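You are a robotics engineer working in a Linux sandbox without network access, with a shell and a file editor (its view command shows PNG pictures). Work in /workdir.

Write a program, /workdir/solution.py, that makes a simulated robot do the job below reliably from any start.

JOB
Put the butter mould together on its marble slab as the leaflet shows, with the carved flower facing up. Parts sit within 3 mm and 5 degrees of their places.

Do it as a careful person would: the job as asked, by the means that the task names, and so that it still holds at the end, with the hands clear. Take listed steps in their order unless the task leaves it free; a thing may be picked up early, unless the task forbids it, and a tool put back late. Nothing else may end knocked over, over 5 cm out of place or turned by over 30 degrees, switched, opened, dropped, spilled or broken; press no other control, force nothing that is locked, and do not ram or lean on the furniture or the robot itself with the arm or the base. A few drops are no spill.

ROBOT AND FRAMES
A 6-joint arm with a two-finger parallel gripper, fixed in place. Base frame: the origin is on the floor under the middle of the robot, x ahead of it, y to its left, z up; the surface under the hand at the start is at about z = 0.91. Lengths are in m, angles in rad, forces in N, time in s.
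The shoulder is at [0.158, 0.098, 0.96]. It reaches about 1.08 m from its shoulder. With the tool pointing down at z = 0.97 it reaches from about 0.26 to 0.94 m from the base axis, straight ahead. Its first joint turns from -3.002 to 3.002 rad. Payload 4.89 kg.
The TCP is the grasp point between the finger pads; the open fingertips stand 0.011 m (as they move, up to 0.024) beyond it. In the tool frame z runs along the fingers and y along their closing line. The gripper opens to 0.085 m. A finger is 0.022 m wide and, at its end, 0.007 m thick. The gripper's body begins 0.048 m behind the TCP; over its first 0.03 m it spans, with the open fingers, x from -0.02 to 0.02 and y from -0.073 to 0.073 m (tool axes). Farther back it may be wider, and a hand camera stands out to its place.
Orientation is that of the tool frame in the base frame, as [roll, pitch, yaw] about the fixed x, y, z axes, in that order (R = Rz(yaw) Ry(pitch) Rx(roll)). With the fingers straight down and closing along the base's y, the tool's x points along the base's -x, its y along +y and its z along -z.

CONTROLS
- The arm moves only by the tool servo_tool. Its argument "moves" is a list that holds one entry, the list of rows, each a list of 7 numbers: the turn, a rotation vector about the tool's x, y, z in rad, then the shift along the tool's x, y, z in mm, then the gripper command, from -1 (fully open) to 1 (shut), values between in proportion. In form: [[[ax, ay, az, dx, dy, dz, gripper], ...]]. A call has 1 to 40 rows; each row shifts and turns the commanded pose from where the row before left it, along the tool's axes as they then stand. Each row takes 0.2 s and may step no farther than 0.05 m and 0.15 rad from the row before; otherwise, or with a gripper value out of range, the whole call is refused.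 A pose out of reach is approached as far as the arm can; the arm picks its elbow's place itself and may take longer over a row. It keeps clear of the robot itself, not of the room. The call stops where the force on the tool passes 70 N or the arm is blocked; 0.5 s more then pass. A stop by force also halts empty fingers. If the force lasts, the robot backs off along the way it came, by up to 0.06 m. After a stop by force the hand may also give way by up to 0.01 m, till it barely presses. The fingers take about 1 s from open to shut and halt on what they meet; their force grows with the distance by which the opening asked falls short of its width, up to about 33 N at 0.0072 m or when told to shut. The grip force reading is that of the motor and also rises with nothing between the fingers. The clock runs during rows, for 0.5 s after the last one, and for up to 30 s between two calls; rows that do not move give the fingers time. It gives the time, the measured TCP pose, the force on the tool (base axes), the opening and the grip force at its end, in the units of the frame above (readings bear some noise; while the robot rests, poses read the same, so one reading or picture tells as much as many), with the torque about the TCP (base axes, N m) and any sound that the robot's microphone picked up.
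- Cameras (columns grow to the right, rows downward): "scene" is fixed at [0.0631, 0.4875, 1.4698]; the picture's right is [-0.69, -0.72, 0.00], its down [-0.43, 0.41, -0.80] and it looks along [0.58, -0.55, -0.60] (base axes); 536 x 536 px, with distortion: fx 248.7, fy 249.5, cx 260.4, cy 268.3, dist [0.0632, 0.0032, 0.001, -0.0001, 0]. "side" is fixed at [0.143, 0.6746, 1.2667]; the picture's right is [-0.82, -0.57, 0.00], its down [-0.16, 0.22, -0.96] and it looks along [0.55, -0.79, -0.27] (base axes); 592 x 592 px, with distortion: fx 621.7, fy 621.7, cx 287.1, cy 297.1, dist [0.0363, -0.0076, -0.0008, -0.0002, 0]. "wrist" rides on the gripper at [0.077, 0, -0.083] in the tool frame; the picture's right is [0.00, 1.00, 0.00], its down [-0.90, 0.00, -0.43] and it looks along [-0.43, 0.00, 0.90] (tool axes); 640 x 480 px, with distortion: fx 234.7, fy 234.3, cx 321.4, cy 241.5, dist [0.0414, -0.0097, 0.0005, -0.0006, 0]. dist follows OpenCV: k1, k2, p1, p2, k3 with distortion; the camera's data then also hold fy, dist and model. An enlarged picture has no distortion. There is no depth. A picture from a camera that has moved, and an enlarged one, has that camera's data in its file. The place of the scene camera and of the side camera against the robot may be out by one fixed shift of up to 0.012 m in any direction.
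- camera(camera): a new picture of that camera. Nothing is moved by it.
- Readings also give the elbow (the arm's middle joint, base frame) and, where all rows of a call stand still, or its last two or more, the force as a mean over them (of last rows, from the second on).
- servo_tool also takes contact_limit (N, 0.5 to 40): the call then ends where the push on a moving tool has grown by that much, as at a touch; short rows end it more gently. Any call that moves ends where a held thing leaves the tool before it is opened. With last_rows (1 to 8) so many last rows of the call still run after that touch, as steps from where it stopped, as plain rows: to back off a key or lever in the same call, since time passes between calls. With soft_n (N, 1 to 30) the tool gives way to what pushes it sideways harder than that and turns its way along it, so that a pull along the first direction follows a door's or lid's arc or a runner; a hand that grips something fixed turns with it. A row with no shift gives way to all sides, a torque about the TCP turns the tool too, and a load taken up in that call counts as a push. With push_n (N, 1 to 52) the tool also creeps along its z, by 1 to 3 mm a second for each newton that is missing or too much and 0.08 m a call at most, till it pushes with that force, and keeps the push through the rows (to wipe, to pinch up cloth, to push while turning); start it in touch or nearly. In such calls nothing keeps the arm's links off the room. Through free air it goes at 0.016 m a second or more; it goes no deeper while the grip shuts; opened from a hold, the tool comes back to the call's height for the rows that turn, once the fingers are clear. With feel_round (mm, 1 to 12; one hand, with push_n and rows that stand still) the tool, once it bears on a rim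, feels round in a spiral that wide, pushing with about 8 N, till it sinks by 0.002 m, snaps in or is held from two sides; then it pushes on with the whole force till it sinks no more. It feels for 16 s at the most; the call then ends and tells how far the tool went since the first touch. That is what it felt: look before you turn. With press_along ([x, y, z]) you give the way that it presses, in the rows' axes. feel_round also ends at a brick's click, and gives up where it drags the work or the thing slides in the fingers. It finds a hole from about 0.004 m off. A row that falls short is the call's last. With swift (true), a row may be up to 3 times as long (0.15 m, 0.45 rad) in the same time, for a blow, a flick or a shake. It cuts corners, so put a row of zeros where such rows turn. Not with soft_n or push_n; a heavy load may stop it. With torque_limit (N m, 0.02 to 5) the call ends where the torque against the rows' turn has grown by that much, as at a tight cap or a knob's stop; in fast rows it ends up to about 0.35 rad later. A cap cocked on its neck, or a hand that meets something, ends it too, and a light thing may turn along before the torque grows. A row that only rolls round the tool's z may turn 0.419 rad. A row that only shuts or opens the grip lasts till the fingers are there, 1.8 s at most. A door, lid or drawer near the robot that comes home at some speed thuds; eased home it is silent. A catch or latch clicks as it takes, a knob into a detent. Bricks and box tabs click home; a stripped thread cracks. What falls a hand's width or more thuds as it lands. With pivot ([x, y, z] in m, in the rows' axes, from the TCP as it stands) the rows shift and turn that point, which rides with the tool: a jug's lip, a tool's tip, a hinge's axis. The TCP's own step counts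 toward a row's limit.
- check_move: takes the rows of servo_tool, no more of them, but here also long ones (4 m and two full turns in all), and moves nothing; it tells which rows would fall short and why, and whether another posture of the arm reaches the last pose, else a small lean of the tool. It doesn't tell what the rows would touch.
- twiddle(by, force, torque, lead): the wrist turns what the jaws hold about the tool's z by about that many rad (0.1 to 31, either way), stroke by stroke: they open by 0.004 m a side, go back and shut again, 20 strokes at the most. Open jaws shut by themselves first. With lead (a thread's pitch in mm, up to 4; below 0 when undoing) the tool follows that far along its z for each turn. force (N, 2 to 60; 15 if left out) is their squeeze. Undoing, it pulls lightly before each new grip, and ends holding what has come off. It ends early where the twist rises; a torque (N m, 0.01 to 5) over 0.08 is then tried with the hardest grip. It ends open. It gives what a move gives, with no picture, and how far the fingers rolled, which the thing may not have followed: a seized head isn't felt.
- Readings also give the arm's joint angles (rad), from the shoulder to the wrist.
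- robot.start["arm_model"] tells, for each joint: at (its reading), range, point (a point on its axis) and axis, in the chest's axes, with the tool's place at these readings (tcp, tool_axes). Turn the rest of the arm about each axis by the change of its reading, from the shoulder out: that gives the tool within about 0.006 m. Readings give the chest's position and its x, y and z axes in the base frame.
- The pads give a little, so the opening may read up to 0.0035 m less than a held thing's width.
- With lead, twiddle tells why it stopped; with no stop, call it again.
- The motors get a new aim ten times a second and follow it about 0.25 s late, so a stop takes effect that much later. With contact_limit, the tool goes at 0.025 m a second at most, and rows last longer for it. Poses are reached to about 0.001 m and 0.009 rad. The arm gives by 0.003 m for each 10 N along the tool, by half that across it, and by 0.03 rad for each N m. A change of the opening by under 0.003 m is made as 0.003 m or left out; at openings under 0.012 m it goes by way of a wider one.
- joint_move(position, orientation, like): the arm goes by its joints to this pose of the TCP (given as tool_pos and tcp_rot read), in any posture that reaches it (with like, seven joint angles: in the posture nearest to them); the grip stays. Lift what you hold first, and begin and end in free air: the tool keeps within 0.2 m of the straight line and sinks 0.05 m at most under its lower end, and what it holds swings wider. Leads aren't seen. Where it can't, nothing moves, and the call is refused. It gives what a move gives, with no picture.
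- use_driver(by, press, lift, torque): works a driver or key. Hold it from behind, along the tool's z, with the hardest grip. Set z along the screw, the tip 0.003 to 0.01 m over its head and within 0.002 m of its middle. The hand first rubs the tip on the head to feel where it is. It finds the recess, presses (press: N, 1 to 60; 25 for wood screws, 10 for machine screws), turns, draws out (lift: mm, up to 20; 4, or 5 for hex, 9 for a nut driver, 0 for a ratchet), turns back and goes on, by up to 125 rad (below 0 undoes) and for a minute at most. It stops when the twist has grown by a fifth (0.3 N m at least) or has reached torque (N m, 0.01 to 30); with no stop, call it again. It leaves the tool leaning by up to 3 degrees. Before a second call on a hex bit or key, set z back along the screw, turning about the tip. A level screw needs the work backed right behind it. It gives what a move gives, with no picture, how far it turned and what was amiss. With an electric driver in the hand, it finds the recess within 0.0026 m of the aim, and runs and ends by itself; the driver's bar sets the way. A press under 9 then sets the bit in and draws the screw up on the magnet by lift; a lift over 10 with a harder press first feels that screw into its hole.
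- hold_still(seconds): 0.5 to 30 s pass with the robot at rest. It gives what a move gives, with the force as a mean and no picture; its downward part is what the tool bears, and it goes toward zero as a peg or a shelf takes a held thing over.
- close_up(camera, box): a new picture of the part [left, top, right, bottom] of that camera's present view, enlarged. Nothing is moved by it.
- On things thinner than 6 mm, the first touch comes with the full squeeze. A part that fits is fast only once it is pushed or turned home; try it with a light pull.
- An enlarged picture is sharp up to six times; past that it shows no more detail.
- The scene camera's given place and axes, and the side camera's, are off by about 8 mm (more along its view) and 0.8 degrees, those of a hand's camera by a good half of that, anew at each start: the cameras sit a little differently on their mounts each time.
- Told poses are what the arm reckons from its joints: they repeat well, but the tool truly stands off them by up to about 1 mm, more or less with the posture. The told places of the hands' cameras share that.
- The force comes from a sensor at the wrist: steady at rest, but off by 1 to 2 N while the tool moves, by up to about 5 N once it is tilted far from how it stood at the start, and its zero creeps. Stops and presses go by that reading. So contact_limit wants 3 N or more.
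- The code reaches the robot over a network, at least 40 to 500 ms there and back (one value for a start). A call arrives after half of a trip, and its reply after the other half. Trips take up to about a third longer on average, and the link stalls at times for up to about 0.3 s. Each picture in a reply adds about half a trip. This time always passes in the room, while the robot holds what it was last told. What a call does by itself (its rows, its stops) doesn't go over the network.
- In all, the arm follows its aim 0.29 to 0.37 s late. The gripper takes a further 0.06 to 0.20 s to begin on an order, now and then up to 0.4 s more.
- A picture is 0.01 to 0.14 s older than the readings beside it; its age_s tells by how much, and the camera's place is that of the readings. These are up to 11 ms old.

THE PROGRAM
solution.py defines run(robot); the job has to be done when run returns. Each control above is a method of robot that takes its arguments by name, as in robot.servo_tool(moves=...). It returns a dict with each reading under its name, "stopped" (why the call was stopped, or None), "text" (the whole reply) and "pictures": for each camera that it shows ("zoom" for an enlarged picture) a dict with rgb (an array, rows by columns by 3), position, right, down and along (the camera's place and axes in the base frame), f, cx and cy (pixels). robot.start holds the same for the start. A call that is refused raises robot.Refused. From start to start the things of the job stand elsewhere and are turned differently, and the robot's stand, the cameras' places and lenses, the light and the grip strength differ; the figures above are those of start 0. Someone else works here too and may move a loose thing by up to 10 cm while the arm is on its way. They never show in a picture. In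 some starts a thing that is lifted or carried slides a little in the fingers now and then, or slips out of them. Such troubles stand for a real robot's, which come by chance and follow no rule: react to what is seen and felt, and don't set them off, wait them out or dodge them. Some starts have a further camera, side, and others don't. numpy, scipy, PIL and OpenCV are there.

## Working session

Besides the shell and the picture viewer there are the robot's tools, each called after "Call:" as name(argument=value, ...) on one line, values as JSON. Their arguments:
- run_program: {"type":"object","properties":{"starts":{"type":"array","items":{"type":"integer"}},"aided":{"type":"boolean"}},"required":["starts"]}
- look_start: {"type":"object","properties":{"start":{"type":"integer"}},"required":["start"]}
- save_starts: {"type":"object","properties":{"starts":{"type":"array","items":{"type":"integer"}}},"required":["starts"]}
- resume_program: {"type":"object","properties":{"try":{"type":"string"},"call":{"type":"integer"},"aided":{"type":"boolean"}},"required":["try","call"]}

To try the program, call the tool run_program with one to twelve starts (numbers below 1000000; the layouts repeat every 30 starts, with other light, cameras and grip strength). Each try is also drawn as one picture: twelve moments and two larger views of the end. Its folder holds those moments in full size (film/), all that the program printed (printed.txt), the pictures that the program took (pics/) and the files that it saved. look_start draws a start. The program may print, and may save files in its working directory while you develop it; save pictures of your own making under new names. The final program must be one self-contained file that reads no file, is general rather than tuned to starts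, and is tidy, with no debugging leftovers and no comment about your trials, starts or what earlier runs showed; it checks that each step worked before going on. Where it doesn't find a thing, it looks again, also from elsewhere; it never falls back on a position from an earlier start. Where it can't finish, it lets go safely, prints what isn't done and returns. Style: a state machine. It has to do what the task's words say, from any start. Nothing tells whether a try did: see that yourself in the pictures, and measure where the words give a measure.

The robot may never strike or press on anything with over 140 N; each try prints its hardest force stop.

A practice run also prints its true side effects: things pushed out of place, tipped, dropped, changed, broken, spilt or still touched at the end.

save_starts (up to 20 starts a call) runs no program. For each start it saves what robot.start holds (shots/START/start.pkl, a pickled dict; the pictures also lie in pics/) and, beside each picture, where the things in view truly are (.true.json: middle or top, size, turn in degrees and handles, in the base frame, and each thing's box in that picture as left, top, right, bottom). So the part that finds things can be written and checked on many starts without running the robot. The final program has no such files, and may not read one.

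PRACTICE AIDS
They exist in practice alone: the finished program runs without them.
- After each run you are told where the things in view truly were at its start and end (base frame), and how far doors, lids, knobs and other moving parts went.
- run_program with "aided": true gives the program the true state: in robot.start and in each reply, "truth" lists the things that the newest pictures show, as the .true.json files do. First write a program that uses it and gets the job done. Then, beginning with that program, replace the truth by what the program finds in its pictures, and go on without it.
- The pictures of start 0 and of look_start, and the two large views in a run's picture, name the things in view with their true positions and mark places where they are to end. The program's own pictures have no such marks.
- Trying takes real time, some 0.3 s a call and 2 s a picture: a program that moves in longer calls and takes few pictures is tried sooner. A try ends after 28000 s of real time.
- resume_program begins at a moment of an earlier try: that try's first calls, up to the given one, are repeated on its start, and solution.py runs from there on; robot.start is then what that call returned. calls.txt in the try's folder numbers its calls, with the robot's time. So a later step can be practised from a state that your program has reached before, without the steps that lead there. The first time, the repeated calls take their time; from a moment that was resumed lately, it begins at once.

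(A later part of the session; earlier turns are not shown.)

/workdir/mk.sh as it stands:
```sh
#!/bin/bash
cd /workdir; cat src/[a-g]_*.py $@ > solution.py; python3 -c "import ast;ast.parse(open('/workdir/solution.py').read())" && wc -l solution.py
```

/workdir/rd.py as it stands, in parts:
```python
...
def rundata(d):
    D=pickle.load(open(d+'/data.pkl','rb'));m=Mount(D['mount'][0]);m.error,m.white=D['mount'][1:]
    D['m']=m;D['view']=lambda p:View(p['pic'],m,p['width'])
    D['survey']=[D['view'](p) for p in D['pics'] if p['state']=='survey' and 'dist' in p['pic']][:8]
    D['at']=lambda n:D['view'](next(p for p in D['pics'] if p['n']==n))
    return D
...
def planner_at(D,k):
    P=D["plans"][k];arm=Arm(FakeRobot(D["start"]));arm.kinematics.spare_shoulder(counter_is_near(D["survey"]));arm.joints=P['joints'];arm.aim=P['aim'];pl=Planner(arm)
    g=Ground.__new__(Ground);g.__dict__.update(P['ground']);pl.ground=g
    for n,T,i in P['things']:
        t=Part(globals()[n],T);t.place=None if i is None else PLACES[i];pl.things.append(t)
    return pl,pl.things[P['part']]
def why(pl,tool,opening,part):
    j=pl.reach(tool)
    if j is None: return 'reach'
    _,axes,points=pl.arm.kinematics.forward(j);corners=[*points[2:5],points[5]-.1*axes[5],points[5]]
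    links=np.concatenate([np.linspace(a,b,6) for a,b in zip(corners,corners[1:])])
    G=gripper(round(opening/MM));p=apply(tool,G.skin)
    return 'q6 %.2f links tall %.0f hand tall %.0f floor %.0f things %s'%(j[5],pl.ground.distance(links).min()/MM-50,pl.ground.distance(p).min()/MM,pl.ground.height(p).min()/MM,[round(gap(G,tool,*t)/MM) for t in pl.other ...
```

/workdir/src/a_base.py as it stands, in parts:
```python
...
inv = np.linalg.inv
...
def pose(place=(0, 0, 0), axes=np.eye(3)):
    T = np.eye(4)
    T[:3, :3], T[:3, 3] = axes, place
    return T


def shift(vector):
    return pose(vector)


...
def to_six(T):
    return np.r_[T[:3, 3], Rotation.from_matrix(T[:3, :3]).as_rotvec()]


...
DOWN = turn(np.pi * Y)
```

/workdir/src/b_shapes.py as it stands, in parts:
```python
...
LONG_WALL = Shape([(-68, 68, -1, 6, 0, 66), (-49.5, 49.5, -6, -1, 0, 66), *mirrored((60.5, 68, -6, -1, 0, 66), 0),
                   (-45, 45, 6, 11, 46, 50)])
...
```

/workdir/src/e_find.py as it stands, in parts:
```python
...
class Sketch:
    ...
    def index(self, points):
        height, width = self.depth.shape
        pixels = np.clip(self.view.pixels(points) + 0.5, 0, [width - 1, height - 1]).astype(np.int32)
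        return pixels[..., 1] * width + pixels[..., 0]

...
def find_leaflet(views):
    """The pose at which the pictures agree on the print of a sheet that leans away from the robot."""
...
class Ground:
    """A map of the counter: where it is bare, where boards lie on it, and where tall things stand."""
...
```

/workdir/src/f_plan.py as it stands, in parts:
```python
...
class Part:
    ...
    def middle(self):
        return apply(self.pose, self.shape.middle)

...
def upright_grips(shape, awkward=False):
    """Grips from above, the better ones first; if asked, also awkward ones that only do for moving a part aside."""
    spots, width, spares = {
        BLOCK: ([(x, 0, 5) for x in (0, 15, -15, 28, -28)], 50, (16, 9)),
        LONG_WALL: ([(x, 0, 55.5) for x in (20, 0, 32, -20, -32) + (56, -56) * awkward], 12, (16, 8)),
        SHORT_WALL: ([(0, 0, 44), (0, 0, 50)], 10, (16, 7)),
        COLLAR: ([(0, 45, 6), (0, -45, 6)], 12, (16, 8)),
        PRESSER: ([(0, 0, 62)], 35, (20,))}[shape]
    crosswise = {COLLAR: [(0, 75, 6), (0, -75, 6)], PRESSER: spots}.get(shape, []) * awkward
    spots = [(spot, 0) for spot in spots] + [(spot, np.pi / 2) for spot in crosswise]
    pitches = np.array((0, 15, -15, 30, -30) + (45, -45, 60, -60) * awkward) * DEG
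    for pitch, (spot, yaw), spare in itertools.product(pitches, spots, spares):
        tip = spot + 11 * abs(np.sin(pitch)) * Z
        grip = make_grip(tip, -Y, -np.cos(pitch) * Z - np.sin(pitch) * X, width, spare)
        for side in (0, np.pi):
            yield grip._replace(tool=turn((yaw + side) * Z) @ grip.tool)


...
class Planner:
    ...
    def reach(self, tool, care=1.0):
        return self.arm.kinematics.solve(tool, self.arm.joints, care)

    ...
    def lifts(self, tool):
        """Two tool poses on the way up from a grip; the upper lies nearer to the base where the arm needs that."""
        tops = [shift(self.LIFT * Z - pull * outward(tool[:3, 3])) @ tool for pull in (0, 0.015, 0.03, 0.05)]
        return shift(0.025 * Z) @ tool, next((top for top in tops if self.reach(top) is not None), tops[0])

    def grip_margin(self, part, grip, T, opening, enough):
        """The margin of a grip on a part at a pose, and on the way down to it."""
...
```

```bash
cd /workdir && python3 - <<'EOF'
p='src/f_plan.py';s=open(p).read()
a="(20, 0, 32, -20, -32) + (56, -56) * awkward"
b="(20, 0, 32, -20, -32) + (44, -44, 56, -56) * awkward"
assert s.count(a)==1;s=s.replace(a,b)
a="(45, -45, 60, -60) * awkward"
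b="(45, -45, 50, -50, 55, -55, 60, -60) * awkward"
assert s.count(a)==1;s=s.replace(a,b)
open(p,'w').write(s)
EOF
./mk.sh; awk 'length>120' solution.py | wc -l
python3 t84b.py | cut -c1-170; timeout 500 python3 tfar.py | sort -n | awk '$1==24||$1==7||$1==14||$1==26||$1==20'
```

```text
1586 solution.py
0
0 leaflet [ 992. -188.  910.] wall [ 942.73 -260.23  954.82] 0.9391675276119383 [[-0.0, 1.0, -0.0], [-1.0, -0.0, 0.0], [0.0, 0.0, 1.0]]
   1.29 [25.0, 0.0, 80.0, 76.0, -0.0, -163.0] 28 q6 -1.96 links tall 26 hand tall 19 floor 58 things [30, 30, 30, 30, 30, 80, 40] True True
   1.15 [37.0, -0.0, 80.0, -0.0, -50.0, -0.0] 28 q6 1.16 links tall 37 hand tall 26 floor 58 things [30, 30, 30, 30, 30, 46, 5] True True
   0.73 [13.0, 0.0, 80.0, 76.0, -0.0, -163.0] 28 q6 -1.95 links tall 16 hand tall 11 floor 58 things [30, 30, 30, 30, 30, 71, 32] True True
   0.27 [36.0, 0.0, 79.0, 83.0, -0.0, -160.0] 28 q6 -2.00 links tall 22 hand tall 4 floor 58 things [30, 30, 30, 30, 30, 79, 37] True True
   0.24 [1.0, -0.0, 80.0, -0.0, -50.0, -0.0] 28 q6 1.22 links tall 5 hand tall 4 floor 58 things [30, 30, 30, 30, 30, 20, 5] True True
   0.24 [1.0, 0.0, 80.0, 76.0, -0.0, -163.0] 28 q6 -1.93 links tall 5 hand tall 4 floor 58 things [30, 30, 30, 30, 30, 63, 27] True True
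   spots [array([0.5 , 0.14, 0.91]), array([ 0.44, -0.1 ,  0.91]), array([0.52, 0.24, 0.91])] 24 aside True
1 leaflet [ 990. -182.  910.] wall [ 942.67 -260.08  954.14] 0.972926527695012 [[-0.0, 1.0, -0.0], [-1.0, -0.0, -0.0], [-0.0, 0.0, 1.0]]
   2.00 [37.0, 0.0, 80.0, 76.0, -0.0, -163.0] 20 q6 -1.98 links tall 40 hand tall 30 floor 57 things [30, 30, 30, 30, 30, 89, 47] True True
   1.45 [25.0, 0.0, 80.0, 76.0, -0.0, -163.0] 28 q6 -1.97 links tall 29 hand tall 22 floor 57 things [30, 30, 30, 30, 30, 79, 39] True True
   1.00 [37.0, -0.0, 80.0, -0.0, -50.0, -0.0] 28 q6 1.16 links tall 40 hand tall 29 floor 57 things [30, 30, 30, 30, 30, 46, 4] True True
   0.92 [13.0, 0.0, 80.0, 76.0, -0.0, -163.0] 28 q6 -1.95 links tall 18 hand tall 14 floor 57 things [30, 30, 30, 30, 30, 71, 32] True True
   0.71 [-17.0, 0.0, 81.0, 69.0, -0.0, -166.0] 28 q6 -1.89 links tall 11 hand tall 17 floor 57 things [30, 30, 30, 30, 30, 60, 35] True True
   0.71 [-17.0, 0.0, 81.0, -0.0, -45.0, -0.0] 28 q6 1.25 links tall 11 hand tall 17 floor 57 things [30, 30, 30, 30, 30, 17, 27] True True
   spots [array([0.5 , 0.14, 0.91]), array([ 0.44, -0.1 ,  0.91]), array([0.52, 0.24, 0.91])] 24 aside True
2 leaflet [ 988. -124.  910.] wall [ 942.58 -260.14  954.81] 0.9459572288934742 [[-0.0, 1.0, -0.0], [-1.0, -0.0, 0.0], [0.0, 0.0, 1.0]]
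   2.29 [-37.0, 0.0, 81.0, 69.0, -0.0, -166.0] 28 q6 -1.86 links tall 34 hand tall 44 floor 58 things [30, 30, 30, 30, 30, 46, 39] True True
   2.14 [-19.0, 0.0, 80.0, 76.0, -0.0, -163.0] 20 q6 -1.89 links tall 35 hand tall 32 floor 57 things [30, 30, 30, 30, 30, 50, 27] True True
   2.07 [-17.0, 0.0, 81.0, 69.0, -0.0, -166.0] 20 q6 -1.89 links tall 51 hand tall 31 floor 57 things [30, 30, 30, 30, 30, 60, 36] True True
   1.98 [-17.0, 0.0, 81.0, 69.0, -0.0, -166.0] 28 q6 -1.89 links tall 51 hand tall 30 floor 58 things [30, 30, 30, 30, 30, 60, 36] True True
   1.84 [-19.0, 0.0, 80.0, -0.0, -50.0, -0.0] 28 q6 1.25 links tall 35 hand tall 30 floor 58 things [30, 30, 30, 30, 30, 7, 21] True True
   1.59 [-49.0, 0.0, 81.0, 69.0, -0.0, -166.0] 28 q6 -1.84 links tall 24 hand tall 36 floor 58 things [30, 30, 30, 30, 30, 40, 31] True True
   spots [array([0.5 , 0.14, 0.91]), array([ 0.44, -0.1 ,  0.91]), array([0.52, 0.24, 0.91])] 24 aside True
3 leaflet [ 990. -150.  910.] wall [ 942.33 -260.1   954.36] 0.9715413620485379 [[-0.0, 1.0, -0.0], [-1.0, -0.0, -0.0], [-0.0, 0.0, 1.0]]
   1.93 [-17.0, 0.0, 81.0, 69.0, -0.0, -166.0] 28 q6 -1.89 links tall 29 hand tall 41 floor 57 things [30, 30, 30, 30, 30, 60, 35] True True
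   1.93 [-17.0, 0.0, 81.0, -0.0, -45.0, -0.0] 28 q6 1.25 links tall 29 hand tall 41 floor 57 things [30, 30, 30, 30, 30, 17, 27] True True
   1.89 [13.0, 0.0, 80.0, 76.0, -0.0, -163.0] 20 q6 -1.95 links tall 39 hand tall 28 floor 57 things [30, 30, 30, 30, 30, 71, 32] True True
   1.81 [1.0, 0.0, 80.0, 76.0, -0.0, -163.0] 20 q6 -1.93 links tall 29 hand tall 27 floor 57 things [30, 30, 30, 30, 30, 63, 27] True True
   1.49 [25.0, 0.0, 80.0, 76.0, -0.0, -163.0] 20 q6 -1.97 links tall 51 hand tall 22 floor 57 things [30, 30, 30, 30, 30, 79, 39] True True
   1.30 [24.0, 0.0, 79.0, 83.0, -0.0, -160.0] 28 q6 -1.98 links tall 37 hand tall 20 floor 57 things [30, 30, 30, 30, 30, 69, 30] True True
   spots [array([0.5 , 0.14, 0.91]), array([ 0.44, -0.1 ,  0.91]), array([0.52, 0.24, 0.91])] 24 aside True
7 runs/024_start67 [ 943. -110.  953.] leaf [992. -32.] 2.0/16 2.7/16 2.1/16
14 runs/025_start74 [ 927. -122.  953.] leaf [992. -32.] 0.7/16 2.6/16 3.1/16
20 runs/026_start80 [824. 265. 944.] leaf [992.  -8.] 2.0/16 2.0/16 2.0/16
24 runs/031_start84 [ 941. -261.  953.] leaf [ 992. -188.] -9.0/0 -9.0/0 1.3/4
26 runs/019_start26 [ 942. -110.  954.] leaf [1006.  -36.] 2.5/16 2.5/16 2.5/16
```

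```bash
cd /workdir && cat > t84d.py <<'EOF'
from rd import *
D=rundata('runs/031_start84');ns=[p['n'] for p in D['plans']]
pl0,_=planner_at(D,0)
rough=max([t for t in pl0.things if t.shape is LONG_WALL],key=lambda t:t.middle[0])
print(rough.pose)
leaf=find_leaflet(D['survey'])
for name in ('rough','fine'):
  for dy in (-.04,0,.04):
    pl,part=planner_at(D,ns.index(242))
    if name=='rough': part.pose=rough.pose
    pl.ground=Ground(D['survey'],pl0.things,shift(dy*Y)@leaf)
    rows=[]
    for g in upright_grips(part.shape,True):
        tool=part.pose@g.tool
        if pl.reach(tool) is None: continue
        mm=pl.grip_margin(part,g,part.pose,g.opening,-5)
        low,top=pl.lifts(tool)
        rows.append((mm,np.round(to_six(g.tool@inv(DOWN))*np.r_[[1000]*3,[57.3]*3]).tolist(),round(g.opening*1000),why(pl,tool,g.opening,part),pl.reach(low) is not None,pl.reach(top) is not None))
    print(name,dy,len(rows))
    for r in sorted(rows,key=lambda r:-r[0])[:6:2]: print('   %.2f'%r[0],*r[1:])
EOF
python3 t84d.py | cut -c1-170
```

```text
[[-0.01  1.    0.08  0.94]
 [-1.   -0.01  0.   -0.26]
 [ 0.   -0.08  1.    0.92]
 [ 0.    0.    0.    1.  ]]
rough -0.04 64
   -1.80 [23.0, 0.0, 77.0, 90.0, -0.0, -156.0] 28 q6 -2.01 links tall -21 hand tall -27 floor 55 things [30, 30, 30, 30, 30, 60, 19] True True
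   -2.34 [11.0, 0.0, 77.0, 90.0, -0.0, -156.0] 28 q6 -1.99 links tall -25 hand tall -35 floor 55 things [30, 30, 30, 30, 30, 50, 13] True True
   -2.67 [-1.0, 0.0, 77.0, -0.0, -60.0, -0.0] 28 q6 1.18 links tall -28 hand tall -40 floor 33 things [30, 30, 30, 30, 30, 4, -9] True True
rough 0 64
   -1.33 [23.0, 0.0, 77.0, 90.0, -0.0, -156.0] 28 q6 -2.01 links tall -5 hand tall -20 floor 55 things [30, 30, 30, 30, 30, 60, 19] True True
   -2.13 [11.0, 0.0, 77.0, 90.0, -0.0, -156.0] 28 q6 -1.99 links tall -16 hand tall -32 floor 55 things [30, 30, 30, 30, 30, 50, 13] True True
   -2.44 [-1.0, 0.0, 77.0, -0.0, -60.0, -0.0] 28 q6 1.18 links tall -28 hand tall -37 floor 33 things [30, 30, 30, 30, 30, 4, -9] True True
rough 0.04 64
   1.32 [23.0, 0.0, 77.0, 90.0, -0.0, -156.0] 20 q6 -2.01 links tall 23 hand tall 20 floor 55 things [30, 30, 30, 30, 30, 60, 19] True True
   0.67 [11.0, 0.0, 77.0, 90.0, -0.0, -156.0] 28 q6 -1.99 links tall 13 hand tall 10 floor 55 things [30, 30, 30, 30, 30, 50, 13] True True
   -0.13 [-1.0, 0.0, 77.0, 90.0, -0.0, -156.0] 28 q6 -1.97 links tall 1 hand tall -2 floor 55 things [30, 30, 30, 30, 30, 40, 7] True True
fine -0.04 144
   0.40 [37.0, -0.0, 80.0, -0.0, -50.0, -0.0] 28 q6 1.16 links tall 14 hand tall 6 floor 57 things [30, 30, 30, 30, 30, 46, 4] True True
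   0.40 [37.0, 0.0, 80.0, 76.0, -0.0, -163.0] 28 q6 -1.98 links tall 14 hand tall 6 floor 57 things [30, 30, 30, 30, 30, 89, 47] True True
   0.18 [25.0, 0.0, 80.0, 76.0, -0.0, -163.0] 28 q6 -1.96 links tall 6 hand tall 3 floor 57 things [30, 30, 30, 30, 30, 79, 39] True True
fine 0 144
   1.70 [37.0, 0.0, 80.0, 76.0, -0.0, -163.0] 28 q6 -1.98 links tall 37 hand tall 25 floor 57 things [30, 30, 30, 30, 30, 89, 47] True True
   1.20 [25.0, 0.0, 80.0, 76.0, -0.0, -163.0] 28 q6 -1.96 links tall 26 hand tall 18 floor 57 things [30, 30, 30, 30, 30, 79, 39] True True
   0.99 [37.0, -0.0, 80.0, -0.0, -50.0, -0.0] 28 q6 1.16 links tall 37 hand tall 25 floor 57 things [30, 30, 30, 30, 30, 46, 4] True True
fine 0.04 144
   1.86 [-17.0, 0.0, 81.0, 69.0, -0.0, -166.0] 28 q6 -1.89 links tall 28 hand tall 42 floor 57 things [30, 30, 30, 30, 30, 60, 35] True True
   1.86 [-17.0, 0.0, 81.0, -0.0, -45.0, -0.0] 28 q6 1.25 links tall 28 hand tall 42 floor 57 things [30, 30, 30, 30, 30, 17, 27] True True
   1.84 [1.0, 0.0, 80.0, 76.0, -0.0, -163.0] 28 q6 -1.93 links tall 28 hand tall 28 floor 57 things [30, 30, 30, 30, 30, 63, 27] True True
```

```bash
cd /workdir && ./mk.sh && cp solution.py final_candidate_2.py && grep -c 'log(' solution.py; tail -4 solution.py
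```

```text
1586 solution.py
0


def run(robot):
    Job(robot).run()
```

Call:
run_program(starts=[114,90,91,92,93,94])

```text
start 114: the program ran to its end; ended at 1051 s after 441 calls; force stops 0; side effects: none; picture: runs/032_start114/film.png
truly, at the start (base frame, m): marble slab middle [0.611, -0.342, 0.928], turned -115.0 degrees; long mould wall middle [0.789, -0.224, 0.943], turned -100.0 degrees; short mould wall middle [0.905, -0.09, 0.953], turned -90.0 degrees; long mould wall middle [0.943, -0.26, 0.953], turned 90.0 degrees; short mould wall middle [0.905, -0.15, 0.953], turned -90.0 degrees; carved flower block middle [0.646, 0.183, 0.929], turned -106.0 degrees; mould collar middle [0.59, -0.045, 0.925], turned -70.0 degrees; butter presser middle [0.724, 0.161, 0.962], turned -106.0 degrees
truly, at the end (base frame, m): marble slab middle [0.611, -0.342, 0.928], turned -115.0 degrees; long mould wall middle [0.579, -0.327, 0.959], turned -115.0 degrees; short mould wall middle [0.588, -0.392, 0.959], turned -115.0 degrees; long mould wall middle [0.643, -0.357, 0.959], turned 65.0 degrees; short mould wall middle [0.634, -0.292, 0.959], turned 65.0 degrees; carved flower block middle [0.611, -0.342, 0.947], turned -115.0 degrees; mould collar middle [0.61, -0.342, 0.984], turned 65.0 degrees; butter presser middle [0.611, -0.342, 0.998], turned -115.0 degrees; bread bin lid middle [0.91, -0.51, 1.119], turned 90.0 degrees; bread bin middle [0.91, -0.51, 1.002], turned 90.0 degrees; dog treat middle [0.689, -0.714, 0.928], turned -90.0 degrees; yellow cone middle [0.803, -0.711, 0.945], turned -90.0 degrees; dog treat middle [0.637, -0.741, 0.928], turned -90.0 degrees; dog treat middle [0.741, -0.741, 0.928], turned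 -90.0 degrees; dog treat middle [0.689, -0.768, 0.928], turned -90.0 degrees
truly, parts that move: spice carousel turntable turns from 0 (shut) to 360 (open) degrees: 0 at the start, 0 to 0 on the way, 0 at the end; toaster cancel button slides from 0 (shut) to 2 (open) mm: -0 at the start, -0 to -0 on the way, -0 at the end; toaster browning dial turns from 0 (shut) to 250 (open) degrees: 100 at the start, 100 to 100 on the way, 100 at the end
carry: the part has slipped out of the fingers
insert: the part does not go in

start 90: the program ran to its end; ended at 546 s after 226 calls; force stops 0; side effects: none; picture: runs/032_start90/film.png
truly, at the start (base frame, m): marble slab middle [0.598, -0.151, 0.928], turned -32.0 degrees; long mould wall middle [0.91, -0.039, 0.953], turned -179.0 degrees; short mould wall middle [0.905, 0.06, 0.953], turned -90.0 degrees; long mould wall middle [0.78, 0.133, 0.943], turned -104.0 degrees; short mould wall middle [0.905, 0.0, 0.953], turned -90.0 degrees; carved flower block middle [0.604, 0.297, 0.929], turned -88.0 degrees; mould collar middle [0.629, 0.083, 0.928], turned -33.0 degrees; butter presser middle [0.686, 0.301, 0.962], turned -88.0 degrees
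truly, at the end (base frame, m): marble slab middle [0.598, -0.151, 0.928], turned -32.0 degrees; long mould wall middle [0.617, -0.121, 0.959], turned 148.0 degrees; short mould wall middle [0.645, -0.18, 0.959], turned -32.0 degrees; long mould wall middle [0.58, -0.18, 0.959], turned -32.0 degrees; short mould wall middle [0.552, -0.122, 0.959], turned 148.0 degrees; carved flower block middle [0.598, -0.151, 0.947], turned -32.0 degrees; mould collar middle [0.599, -0.151, 0.984], turned -32.0 degrees; butter presser middle [0.6, -0.15, 0.998], turned -32.0 degrees; bread bin lid middle [0.91, -0.36, 1.119], turned 90.0 degrees; bread bin middle [0.91, -0.36, 1.002], turned 90.0 degrees; dog treat middle [0.689, -0.564, 0.928], turned -90.0 degrees; dog treat middle [0.637, -0.591, 0.928], turned -90.0 degrees; yellow cone middle [0.803, -0.561, 0.945], turned -90.0 degrees; dog treat middle [0.741, -0.591, 0.928], turned -90.0 degrees; dog treat middle [0.689, -0.618, 0.928], turned -90.0 degrees; dog treat middle [0.637, -0.645, 0.928], turned -90.0 degrees
truly, parts that move: spice carousel turntable turns from 0 (shut) to 360 (open) degrees: 0 at the start, 0 to 0 on the way, 0 at the end; toaster lever slides from 0 (shut) to 76 (open) mm: -0 at the start, -0 to -0 on the way, -0 at the end

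start 91: the program ran to its end; ended at 628 s after 228 calls; force stops 0; side effects: none; picture: runs/032_start91/film.png
truly, at the start (base frame, m): marble slab middle [0.612, -0.195, 0.928], turned -8.0 degrees; long mould wall middle [0.771, -0.119, 0.943], turned 107.0 degrees; short mould wall middle [0.905, 0.01, 0.953], turned -90.0 degrees; long mould wall middle [0.747, 0.098, 0.953], turned 76.0 degrees; short mould wall middle [0.905, -0.05, 0.953], turned -90.0 degrees; carved flower block middle [0.656, 0.271, 0.929], turned -86.0 degrees; mould collar middle [0.64, 0.043, 0.925], turned 88.0 degrees; butter presser middle [0.738, 0.277, 0.962], turned -86.0 degrees
truly, at the end (base frame, m): marble slab middle [0.612, -0.195, 0.928], turned -8.0 degrees; long mould wall middle [0.608, -0.229, 0.959], turned -7.0 degrees; short mould wall middle [0.667, -0.202, 0.959], turned -7.0 degrees; long mould wall middle [0.616, -0.16, 0.959], turned 173.0 degrees; short mould wall middle [0.557, -0.188, 0.959], turned 173.0 degrees; carved flower block middle [0.612, -0.194, 0.947], turned -8.0 degrees; mould collar middle [0.613, -0.194, 0.984], turned 173.0 degrees; butter presser middle [0.612, -0.195, 0.998], turned -7.0 degrees; bread bin lid middle [0.91, -0.41, 1.119], turned 90.0 degrees; bread bin middle [0.91, -0.41, 1.002], turned 90.0 degrees; dog treat middle [0.689, -0.614, 0.928], turned -90.0 degrees; yellow cone middle [0.803, -0.611, 0.945], turned -90.0 degrees; dog treat middle [0.637, -0.641, 0.928], turned -90.0 degrees; dog treat middle [0.741, -0.641, 0.928], turned -90.0 degrees; butter wall board middle [0.905, -0.1, 0.921], turned -90.0 degrees; dog treat middle [0.689, -0.668, 0.928], turned -90.0 degrees
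truly, parts that move: spice carousel turntable turns from 0 (shut) to 360 (open) degrees: 0 at the start, 0 to 0 on the way, 0 at the end; toaster lever slides from 0 (shut) to 76 (open) mm: -0 at the start, -0 to -0 on the way, -0 at the end

start 92: the program ran to its end; ended at 546 s after 218 calls; force stops 0; side effects: none; picture: runs/032_start92/film.png
truly, at the start (base frame, m): marble slab middle [0.53, -0.27, 0.928], turned -84.0 degrees; long mould wall middle [0.603, -0.109, 0.943], turned 17.0 degrees; short mould wall middle [0.795, 0.005, 0.953], turned -89.0 degrees; long mould wall middle [0.793, -0.101, 0.953], turned -176.0 degrees; short mould wall middle [0.797, -0.055, 0.953], turned -89.0 degrees; carved flower block middle [0.53, 0.265, 0.929], turned -80.0 degrees; mould collar middle [0.497, 0.063, 0.925], turned -21.0 degrees; butter presser middle [0.61, 0.28, 0.962], turned -80.0 degrees; butter print board middle [0.587, 0.177, 0.915], turned -80.0 degrees
truly, at the end (base frame, m): marble slab middle [0.53, -0.27, 0.928], turned -84.0 degrees; long mould wall middle [0.496, -0.273, 0.959], turned -84.0 degrees; short mould wall middle [0.536, -0.325, 0.959], turned -84.0 degrees; long mould wall middle [0.565, -0.267, 0.959], turned 96.0 degrees; short mould wall middle [0.525, -0.215, 0.959], turned 96.0 degrees; carved flower block middle [0.531, -0.27, 0.947], turned -84.0 degrees; mould collar middle [0.53, -0.27, 0.984], turned -84.0 degrees; butter presser middle [0.529, -0.27, 0.998], turned -84.0 degrees; bread bin lid middle [0.81, -0.41, 1.119], turned 90.0 degrees; bread bin middle [0.81, -0.41, 1.002], turned 90.0 degrees; yellow cone middle [0.703, -0.611, 0.945], turned -90.0 degrees; butter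 wall board middle [0.798, -0.105, 0.921], turned -89.0 degrees; dog treat middle [0.589, -0.614, 0.928], turned -90.0 degrees; dog treat middle [0.641, -0.641, 0.928], turned -90.0 degrees; dog treat middle [0.537, -0.641, 0.928], turned -90.0 degrees; dog treat middle [0.589, -0.668, 0.928], turned -90.0 degrees
truly, parts that move: spice carousel turntable turns from 0 (shut) to 360 (open) degrees: 0 at the start, 0 to 0 on the way, 0 at the end

start 93: the program ran to its end; ended at 861 s after 368 calls; force stops 0; side effects: none; picture: runs/032_start93/film.png
truly, at the start (base frame, m): marble slab middle [0.451, -0.185, 0.928], turned 11.0 degrees; long mould wall middle [0.641, -0.128, 0.951], turned 15.0 degrees; short mould wall middle [0.737, -0.025, 0.953], turned -94.0 degrees; long mould wall middle [0.612, -0.28, 0.924], turned 148.0 degrees; short mould wall middle [0.733, -0.085, 0.953], turned -94.0 degrees; carved flower block middle [0.45, 0.19, 0.929], turned -90.0 degrees; mould collar middle [0.459, 0.02, 0.928], turned 143.0 degrees; butter presser middle [0.532, 0.191, 0.962], turned -90.0 degrees; butter print board middle [0.491, 0.093, 0.915], turned -90.0 degrees
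truly, at the end (base frame, m): marble slab middle [0.451, -0.185, 0.928], turned 11.0 degrees; long mould wall middle [0.457, -0.219, 0.959], turned 11.0 degrees; short mould wall middle [0.397, -0.196, 0.959], turned -168.0 degrees; long mould wall middle [0.443, -0.151, 0.959], turned -169.0 degrees; short mould wall middle [0.505, -0.174, 0.959], turned -169.0 degrees; carved flower block middle [0.45, -0.185, 0.947], turned -169.0 degrees; mould collar middle [0.451, -0.185, 0.984], turned -169.0 degrees; butter presser middle [0.451, -0.185, 0.998], turned -169.0 degrees; butter print board middle [0.491, 0.093, 0.915], turned -90.0 degrees
truly, parts that move: spice carousel turntable turns from 0 (shut) to 360 (open) degrees: 0 at the start, 0 to 0 on the way, 0 at the end
take: the part has slipped out of the fingers
carry: the part has slipped out of the fingers
take: the part has slipped out of the fingers

start 94: the program ran to its end; ended at 687 s after 258 calls; force stops 0; side effects: none; picture: runs/032_start94/film.png
truly, at the start (base frame, m): marble slab middle [0.58, -0.104, 0.928], turned 97.0 degrees; long mould wall middle [0.76, -0.116, 0.953], turned -91.0 degrees; short mould wall middle [0.8, 0.053, 0.953], turned -91.0 degrees; long mould wall middle [0.673, 0.086, 0.924], turned 108.0 degrees; short mould wall middle [0.799, -0.007, 0.953], turned -91.0 degrees; carved flower block middle [0.536, 0.304, 0.929], turned -94.0 degrees; mould collar middle [0.431, 0.14, 0.924], turned -29.0 degrees; butter presser middle [0.618, 0.298, 0.962], turned -94.0 degrees; butter print board middle [0.57, 0.204, 0.915], turned -94.0 degrees
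truly, at the end (base frame, m): marble slab middle [0.58, -0.104, 0.928], turned 97.0 degrees; long mould wall middle [0.546, -0.109, 0.959], turned -83.0 degrees; short mould wall middle [0.587, -0.159, 0.959], turned -83.0 degrees; long mould wall middle [0.614, -0.1, 0.959], turned 97.0 degrees; short mould wall middle [0.573, -0.05, 0.959], turned 97.0 degrees; carved flower block middle [0.58, -0.105, 0.947], turned -83.0 degrees; mould collar middle [0.58, -0.104, 0.984], turned 97.0 degrees; butter presser middle [0.58, -0.104, 0.998], turned -83.0 degrees; bread bin lid middle [0.81, -0.36, 1.119], turned 90.0 degrees; bread bin middle [0.81, -0.36, 1.002], turned 90.0 degrees; butter wall board middle [0.798, -0.057, 0.921], turned -91.0 degrees; butter mould leaflet middle [0.99, -0.05, 1.043], turned -90.0 degrees; spice jar middle [0.861, 0.161, 0.983], turned -45.0 degrees; spice jar middle [0.91, 0.141, 0.983], turned 0.0 degrees
truly, parts that move: spice carousel turntable turns from 0 (shut) to 360 (open) degrees: 0 at the start, 0 to 0 on the way, 0 at the end
```

View /workdir/runs/032_start114/film.png

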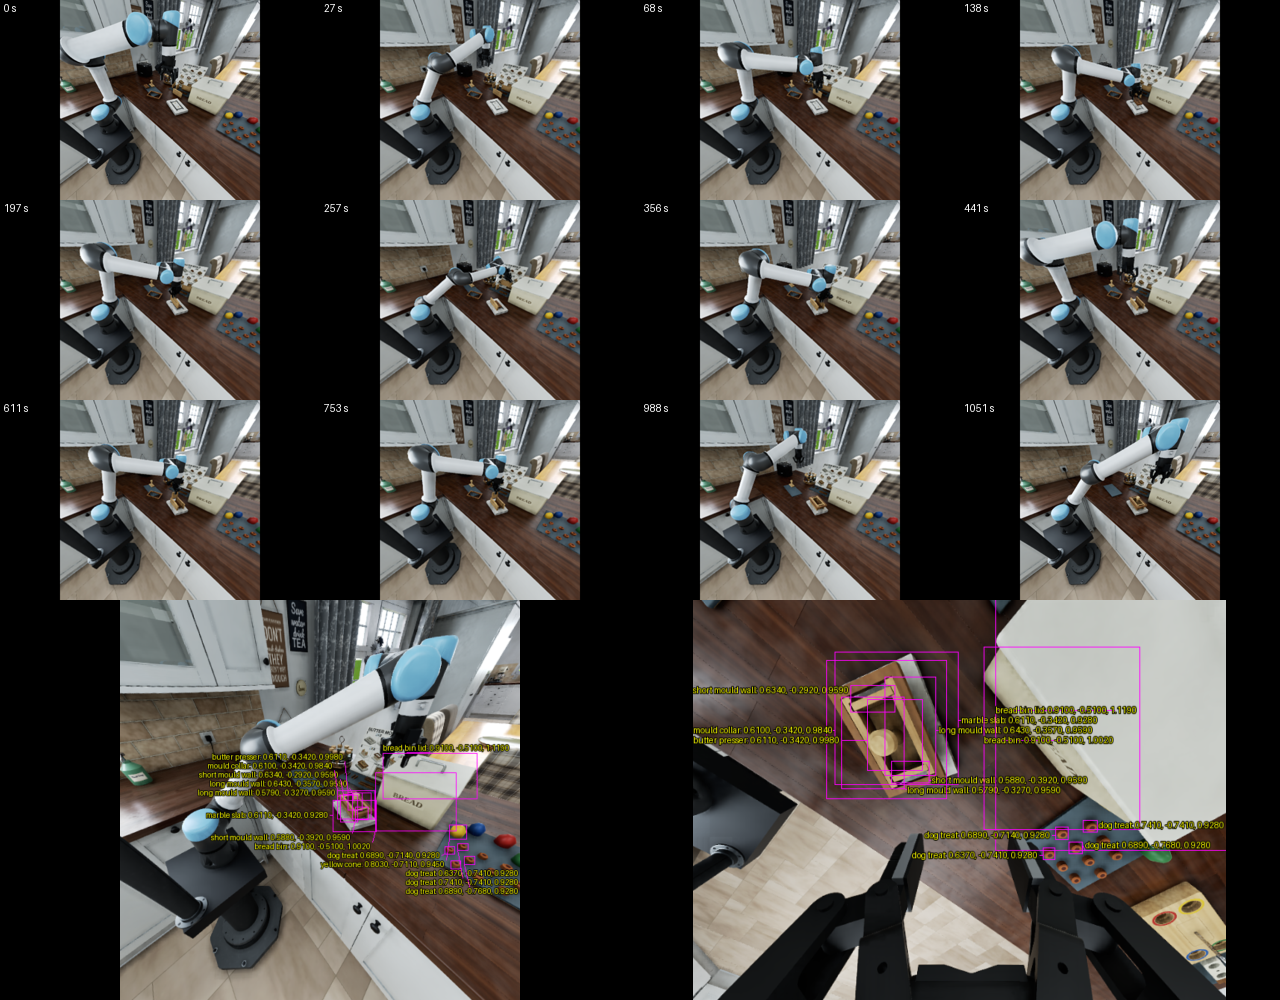

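Call:
run_program(starts=[95,96,97,98,99,100])

```text
start 95: the program ran to its end; ended at 566 s after 239 calls; force stops 0; side effects: none; picture: runs/033_start95/film.png
truly, at the start (base frame, m): marble slab middle [0.498, -0.116, 0.928], turned 162.0 degrees; long mould wall middle [0.748, -0.221, 0.953], turned -24.0 degrees; short mould wall middle [0.805, 0.01, 0.953], turned -90.0 degrees; long mould wall middle [0.663, -0.07, 0.943], turned 112.0 degrees; short mould wall middle [0.805, -0.05, 0.953], turned -90.0 degrees; carved flower block middle [0.539, 0.262, 0.929], turned -90.0 degrees; mould collar middle [0.535, 0.089, 0.928], turned -17.0 degrees; butter presser middle [0.621, 0.262, 0.962], turned -90.0 degrees; butter print board middle [0.581, 0.165, 0.915], turned -90.0 degrees
truly, at the end (base frame, m): marble slab middle [0.498, -0.116, 0.928], turned 162.0 degrees; long mould wall middle [0.509, -0.083, 0.959], turned 162.0 degrees; short mould wall middle [0.55, -0.134, 0.959], turned -18.0 degrees; long mould wall middle [0.487, -0.149, 0.959], turned -18.0 degrees; short mould wall middle [0.445, -0.099, 0.959], turned 162.0 degrees; carved flower block middle [0.498, -0.116, 0.947], turned -19.0 degrees; mould collar middle [0.498, -0.117, 0.984], turned -18.0 degrees; butter presser middle [0.498, -0.116, 0.998], turned -19.0 degrees; bread bin lid middle [0.81, -0.41, 1.119], turned 90.0 degrees; bread bin middle [0.81, -0.41, 1.002], turned 90.0 degrees; butter wall board middle [0.805, -0.1, 0.921], turned -90.0 degrees
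truly, parts that move: spice carousel turntable turns from 0 (shut) to 360 (open) degrees: 0 at the start, 0 to 0 on the way, 0 at the end; toaster lever slides from 0 (shut) to 76 (open) mm: -0 at the start, -0 to -0 on the way, -0 at the end

start 96: the program ran to its end; ended at 753 s after 300 calls; force stops 0; side effects: none; picture: runs/033_start96/film.png
truly, at the start (base frame, m): marble slab middle [0.593, -0.377, 0.928], turned 23.0 degrees; long mould wall middle [0.619, -0.197, 0.943], turned -2.0 degrees; short mould wall middle [0.905, -0.04, 0.953], turned -90.0 degrees; long mould wall middle [0.765, -0.168, 0.943], turned -101.0 degrees; short mould wall middle [0.905, -0.1, 0.953], turned -90.0 degrees; carved flower block middle [0.542, 0.207, 0.929], turned -76.0 degrees; mould collar middle [0.61, 0.026, 0.928], turned 11.0 degrees; butter presser middle [0.622, 0.227, 0.962], turned -76.0 degrees
truly, at the end (base frame, m): marble slab middle [0.593, -0.377, 0.928], turned 23.0 degrees; long mould wall middle [0.579, -0.344, 0.959], turned -157.0 degrees; short mould wall middle [0.542, -0.398, 0.959], turned -157.0 degrees; long mould wall middle [0.606, -0.409, 0.959], turned 23.0 degrees; short mould wall middle [0.644, -0.356, 0.959], turned 23.0 degrees; carved flower block middle [0.593, -0.377, 0.947], turned 23.0 degrees; mould collar middle [0.592, -0.376, 0.984], turned -157.0 degrees; butter presser middle [0.593, -0.377, 0.998], turned -157.0 degrees
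truly, parts that move: spice carousel turntable turns from 0 (shut) to 360 (open) degrees: 0 at the start, 0 to 0 on the way, 0 at the end; toaster lever slides from 0 (shut) to 76 (open) mm: -0 at the start, -0 to -0 on the way, -0 at the end; toaster browning dial turns from 0 (shut) to 250 (open) degrees: 100 at the start, 100 to 100 on the way, 100 at the end
carry: the part has slipped out of the fingers
inspect: a part is too far away to look at

start 97: the program ran to its end; ended at 616 s after 241 calls; force stops 0; side effects: none; picture: runs/033_start97/film.png
truly, at the start (base frame, m): marble slab middle [0.559, -0.244, 0.928], turned 129.0 degrees; long mould wall middle [0.744, -0.038, 0.943], turned 29.0 degrees; short mould wall middle [0.905, 0.06, 0.953], turned -90.0 degrees; long mould wall middle [0.943, -0.11, 0.953], turned 90.0 degrees; short mould wall middle [0.905, 0.0, 0.953], turned -90.0 degrees; carved flower block middle [0.651, 0.325, 0.929], turned -107.0 degrees; mould collar middle [0.584, 0.151, 0.928], turned -20.0 degrees; butter presser middle [0.73, 0.3, 0.962], turned -107.0 degrees; butter print board middle [0.662, 0.22, 0.915], turned -107.0 degrees
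truly, at the end (base frame, m): marble slab middle [0.559, -0.244, 0.928], turned 129.0 degrees; long mould wall middle [0.532, -0.266, 0.959], turned -51.0 degrees; short mould wall middle [0.595, -0.286, 0.959], turned -51.0 degrees; long mould wall middle [0.586, -0.222, 0.959], turned 129.0 degrees; short mould wall middle [0.525, -0.201, 0.959], turned 129.0 degrees; carved flower block middle [0.559, -0.243, 0.947], turned -51.0 degrees; mould collar middle [0.56, -0.244, 0.984], turned 129.0 degrees; butter presser middle [0.559, -0.244, 0.998], turned -51.0 degrees; bread bin lid middle [0.91, -0.36, 1.119], turned 90.0 degrees; bread bin middle [0.91, -0.36, 1.002], turned 90.0 degrees; butter wall board middle [0.905, -0.05, 0.921], turned -90.0 degrees; yellow cone middle [0.803, -0.561, 0.945], turned -90.0 degrees; dog treat middle [0.689, -0.564, 0.928], turned -90.0 degrees
truly, parts that move: spice carousel turntable turns from 0 (shut) to 360 (open) degrees: 0 at the start, 0 to 0 on the way, 0 at the end

start 98: the program ran to its end; ended at 1058 s after 434 calls; force stops 0; side effects: none; picture: runs/033_start98/film.png
truly, at the start (base frame, m): marble slab middle [0.498, -0.18, 0.928], turned -145.0 degrees; long mould wall middle [0.725, 0.052, 0.952], turned 178.0 degrees; short mould wall middle [0.802, 0.015, 0.953], turned -94.0 degrees; long mould wall middle [0.778, -0.163, 0.953], turned -97.0 degrees; short mould wall middle [0.798, -0.044, 0.953], turned -94.0 degrees; carved flower block middle [0.445, 0.259, 0.929], turned -75.0 degrees; mould collar middle [0.459, 0.128, 0.928], turned -176.0 degrees; butter presser middle [0.525, 0.28, 0.962], turned -75.0 degrees; butter print board middle [0.51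, 0.175, 0.915], turned -75.0 degrees
truly, at the end (base frame, m): marble slab middle [0.498, -0.18, 0.928], turned -145.0 degrees; long mould wall middle [0.518, -0.209, 0.959], turned 35.0 degrees; short mould wall middle [0.543, -0.149, 0.959], turned -145.0 degrees; long mould wall middle [0.478, -0.152, 0.959], turned -144.0 degrees; short mould wall middle [0.453, -0.212, 0.959], turned 35.0 degrees; carved flower block middle [0.498, -0.18, 0.947], turned -145.0 degrees; mould collar middle [0.498, -0.181, 0.984], turned 36.0 degrees; butter presser middle [0.498, -0.18, 0.998], turned -145.0 degrees
truly, parts that move: spice carousel turntable turns from 0 (shut) to 360 (open) degrees: 0 at the start, 0 to 0 on the way, 0 at the end; toaster cancel button slides from 0 (shut) to 2 (open) mm: -0 at the start, -0 to -0 on the way, -0 at the end
carry: the part has slipped out of the fingers
take: the part has slipped out of the fingers
plan: no grip leaves room for the hand

start 99: the program ran to its end; ended at 854 s after 357 calls; force stops 0; side effects: none; picture: runs/033_start99/film.png
truly, at the start (base frame, m): marble slab middle [0.553, -0.082, 0.928], turned 103.0 degrees; long mould wall middle [0.868, -0.11, 0.953], turned -90.0 degrees; short mould wall middle [0.905, 0.06, 0.953], turned -90.0 degrees; long mould wall middle [0.746, -0.123, 0.943], turned 122.0 degrees; short mould wall middle [0.905, 0.0, 0.953], turned -90.0 degrees; carved flower block middle [0.511, 0.3, 0.929], turned -84.0 degrees; mould collar middle [0.516, 0.156, 0.928], turned 171.0 degrees; butter presser middle [0.593, 0.308, 0.962], turned -84.0 degrees; butter print board middle [0.561, 0.207, 0.915], turned -84.0 degrees
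truly, at the end (base frame, m): marble slab middle [0.553, -0.082, 0.928], turned 103.0 degrees; long mould wall middle [0.587, -0.074, 0.959], turned 103.0 degrees; short mould wall middle [0.565, -0.136, 0.959], turned -77.0 degrees; long mould wall middle [0.519, -0.09, 0.959], turned -77.0 degrees; short mould wall middle [0.54, -0.028, 0.959], turned 103.0 degrees; carved flower block middle [0.553, -0.082, 0.947], turned -77.0 degrees; mould collar middle [0.553, -0.081, 0.984], turned -77.0 degrees; butter presser middle [0.554, -0.082, 0.998], turned 103.0 degrees
truly, parts that move: spice carousel turntable turns from 0 (shut) to 360 (open) degrees: 0 at the start, 0 to 0 on the way, 0 at the end
carry: the part has slipped out of the fingers
take: the part has slipped out of the fingers
carry: the part has slipped out of the fingers

start 100: the program ran to its end; ended at 653 s after 242 calls; force stops 0; side effects: none; picture: runs/033_start100/film.png
truly, at the start (base frame, m): marble slab middle [0.503, -0.24, 0.928], turned 12.0 degrees; long mould wall middle [0.822, -0.124, 0.953], turned 90.0 degrees; short mould wall middle [0.855, 0.06, 0.953], turned -90.0 degrees; long mould wall middle [0.668, -0.037, 0.943], turned 137.0 degrees; short mould wall middle [0.855, 0.0, 0.953], turned -90.0 degrees; carved flower block middle [0.511, 0.293, 0.929], turned -87.0 degrees; mould collar middle [0.431, 0.073, 0.924], turned 163.0 degrees; butter presser middle [0.593, 0.297, 0.962], turned -87.0 degrees
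truly, at the end (base frame, m): marble slab middle [0.503, -0.24, 0.928], turned 12.0 degrees; long mould wall middle [0.51, -0.274, 0.959], turned 12.0 degrees; short mould wall middle [0.449, -0.252, 0.959], turned -168.0 degrees; long mould wall middle [0.495, -0.207, 0.959], turned -168.0 degrees; short mould wall middle [0.557, -0.229, 0.959], turned 12.0 degrees; carved flower block middle [0.502, -0.241, 0.947], turned -168.0 degrees; mould collar middle [0.503, -0.24, 0.984], turned -168.0 degrees; butter presser middle [0.503, -0.24, 0.998], turned -168.0 degrees; dog treat middle [0.587, -0.591, 0.928], turned -90.0 degrees; dog treat middle [0.639, -0.564, 0.928], turned -90.0 degrees; dog treat middle [0.587, -0.645, 0.928], turned -90.0 degrees; dog treat middle [0.639, -0.618, 0.928], turned -90.0 degrees; bread bin lid middle [0.86, -0.36, 1.119], turned 90.0 degrees; dog treat middle [0.691, -0.591, 0.928], turned -90.0 degrees; yellow cone middle [0.753, -0.561, 0.945], turned -90.0 degrees
truly, parts that move: spice carousel turntable turns from 0 (shut) to 360 (open) degrees: 0 at the start, 0 to 0 on the way, 0 at the end; toaster cancel button slides from 0 (shut) to 2 (open) mm: -0 at the start, -0 to -0 on the way, -0 at the end
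check: the long wall does not sit in its place
```

```bash
cd /workdir && cmp solution.py final_candidate_2.py && python3 - <<'EOF'
import glob,cv2,numpy as np
ims=[]
for d in sorted(glob.glob('runs/03[23]_start*'),key=lambda d:int(d.split('start')[1])):
    z=sorted(glob.glob(d+'/pics/*_zoom.png'))
    im=cv2.resize(cv2.imread(z[12]),(400,300),interpolation=cv2.INTER_AREA)
    cv2.putText(im,d.split('_')[1]+' '+z[12].split('/')[-1][:3],(5,22),0,.7,(0,255,0),2);ims.append(im)
cv2.imwrite('v/flowers.png',np.vstack([np.hstack(ims[k:k+4]) for k in range(0,12,4)]))
EOF
cat runs/03[23]_start*/printed.txt | sort | uniq -c; grep -c slipped runs/03[23]_start*/printed.txt
```

```text
      6 carry: the part has slipped out of the fingers
      1 check: the long wall does not sit in its place
      1 insert: the part does not go in
      1 inspect: a part is too far away to look at
      1 plan: no grip leaves room for the hand
      4 take: the part has slipped out of the fingers
runs/032_start114/printed.txt:1
runs/032_start90/printed.txt:0
runs/032_start91/printed.txt:0
runs/032_start92/printed.txt:0
runs/032_start93/printed.txt:3
runs/032_start94/printed.txt:0
runs/033_start100/printed.txt:0
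runs/033_start95/printed.txt:0
runs/033_start96/printed.txt:1
runs/033_start97/printed.txt:0
runs/033_start98/printed.txt:2
runs/033_start99/printed.txt:3
```

View /workdir/v/flowers.png

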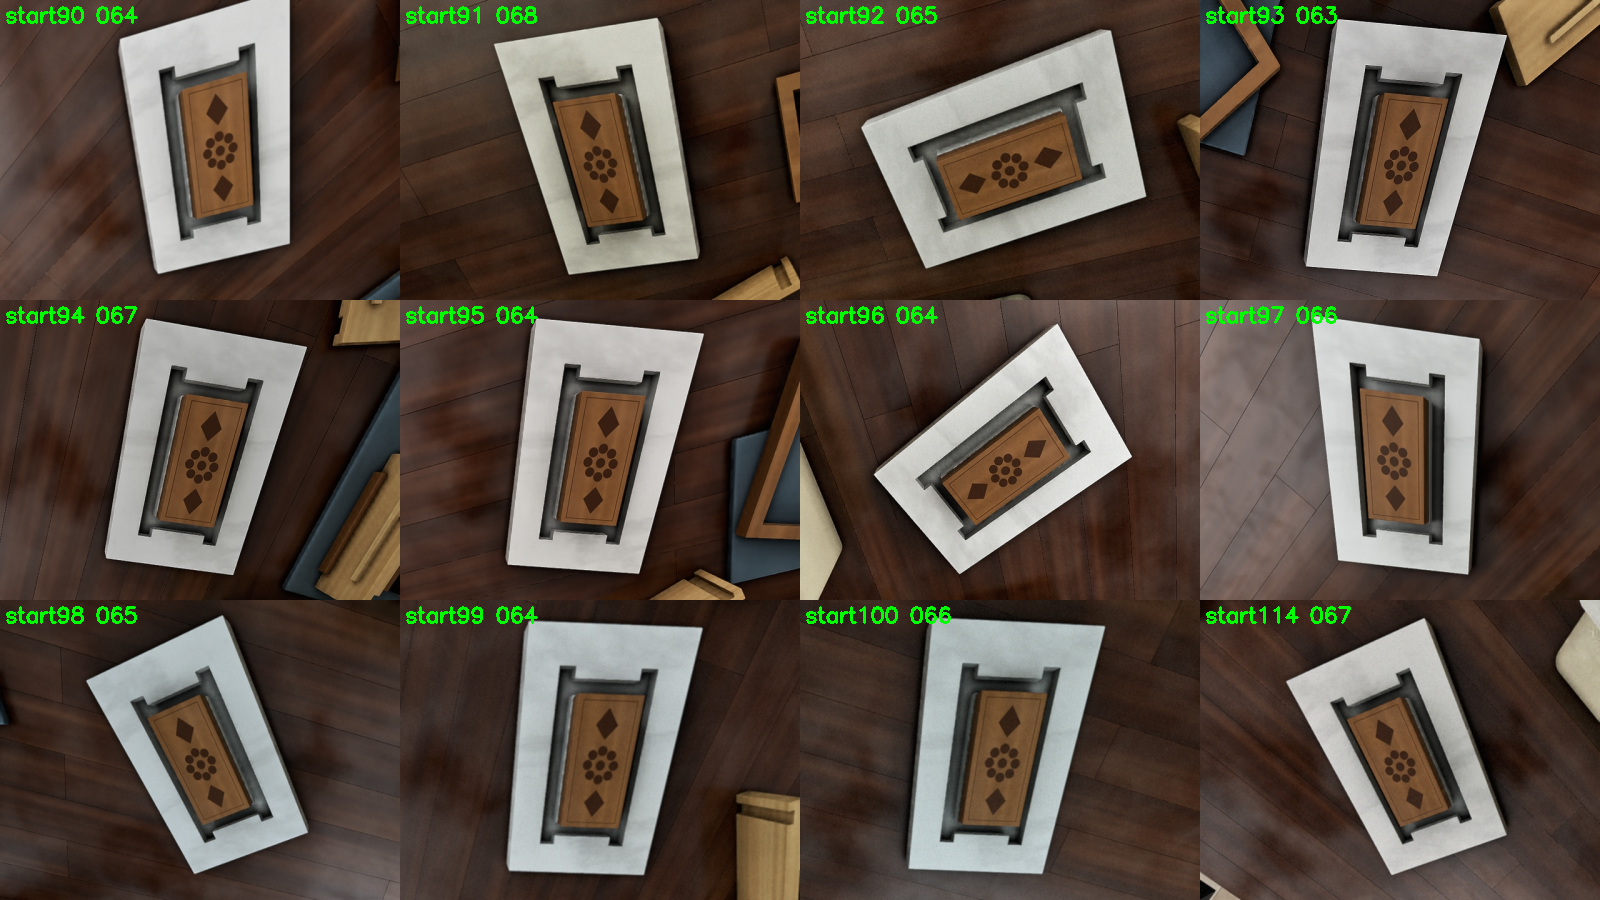

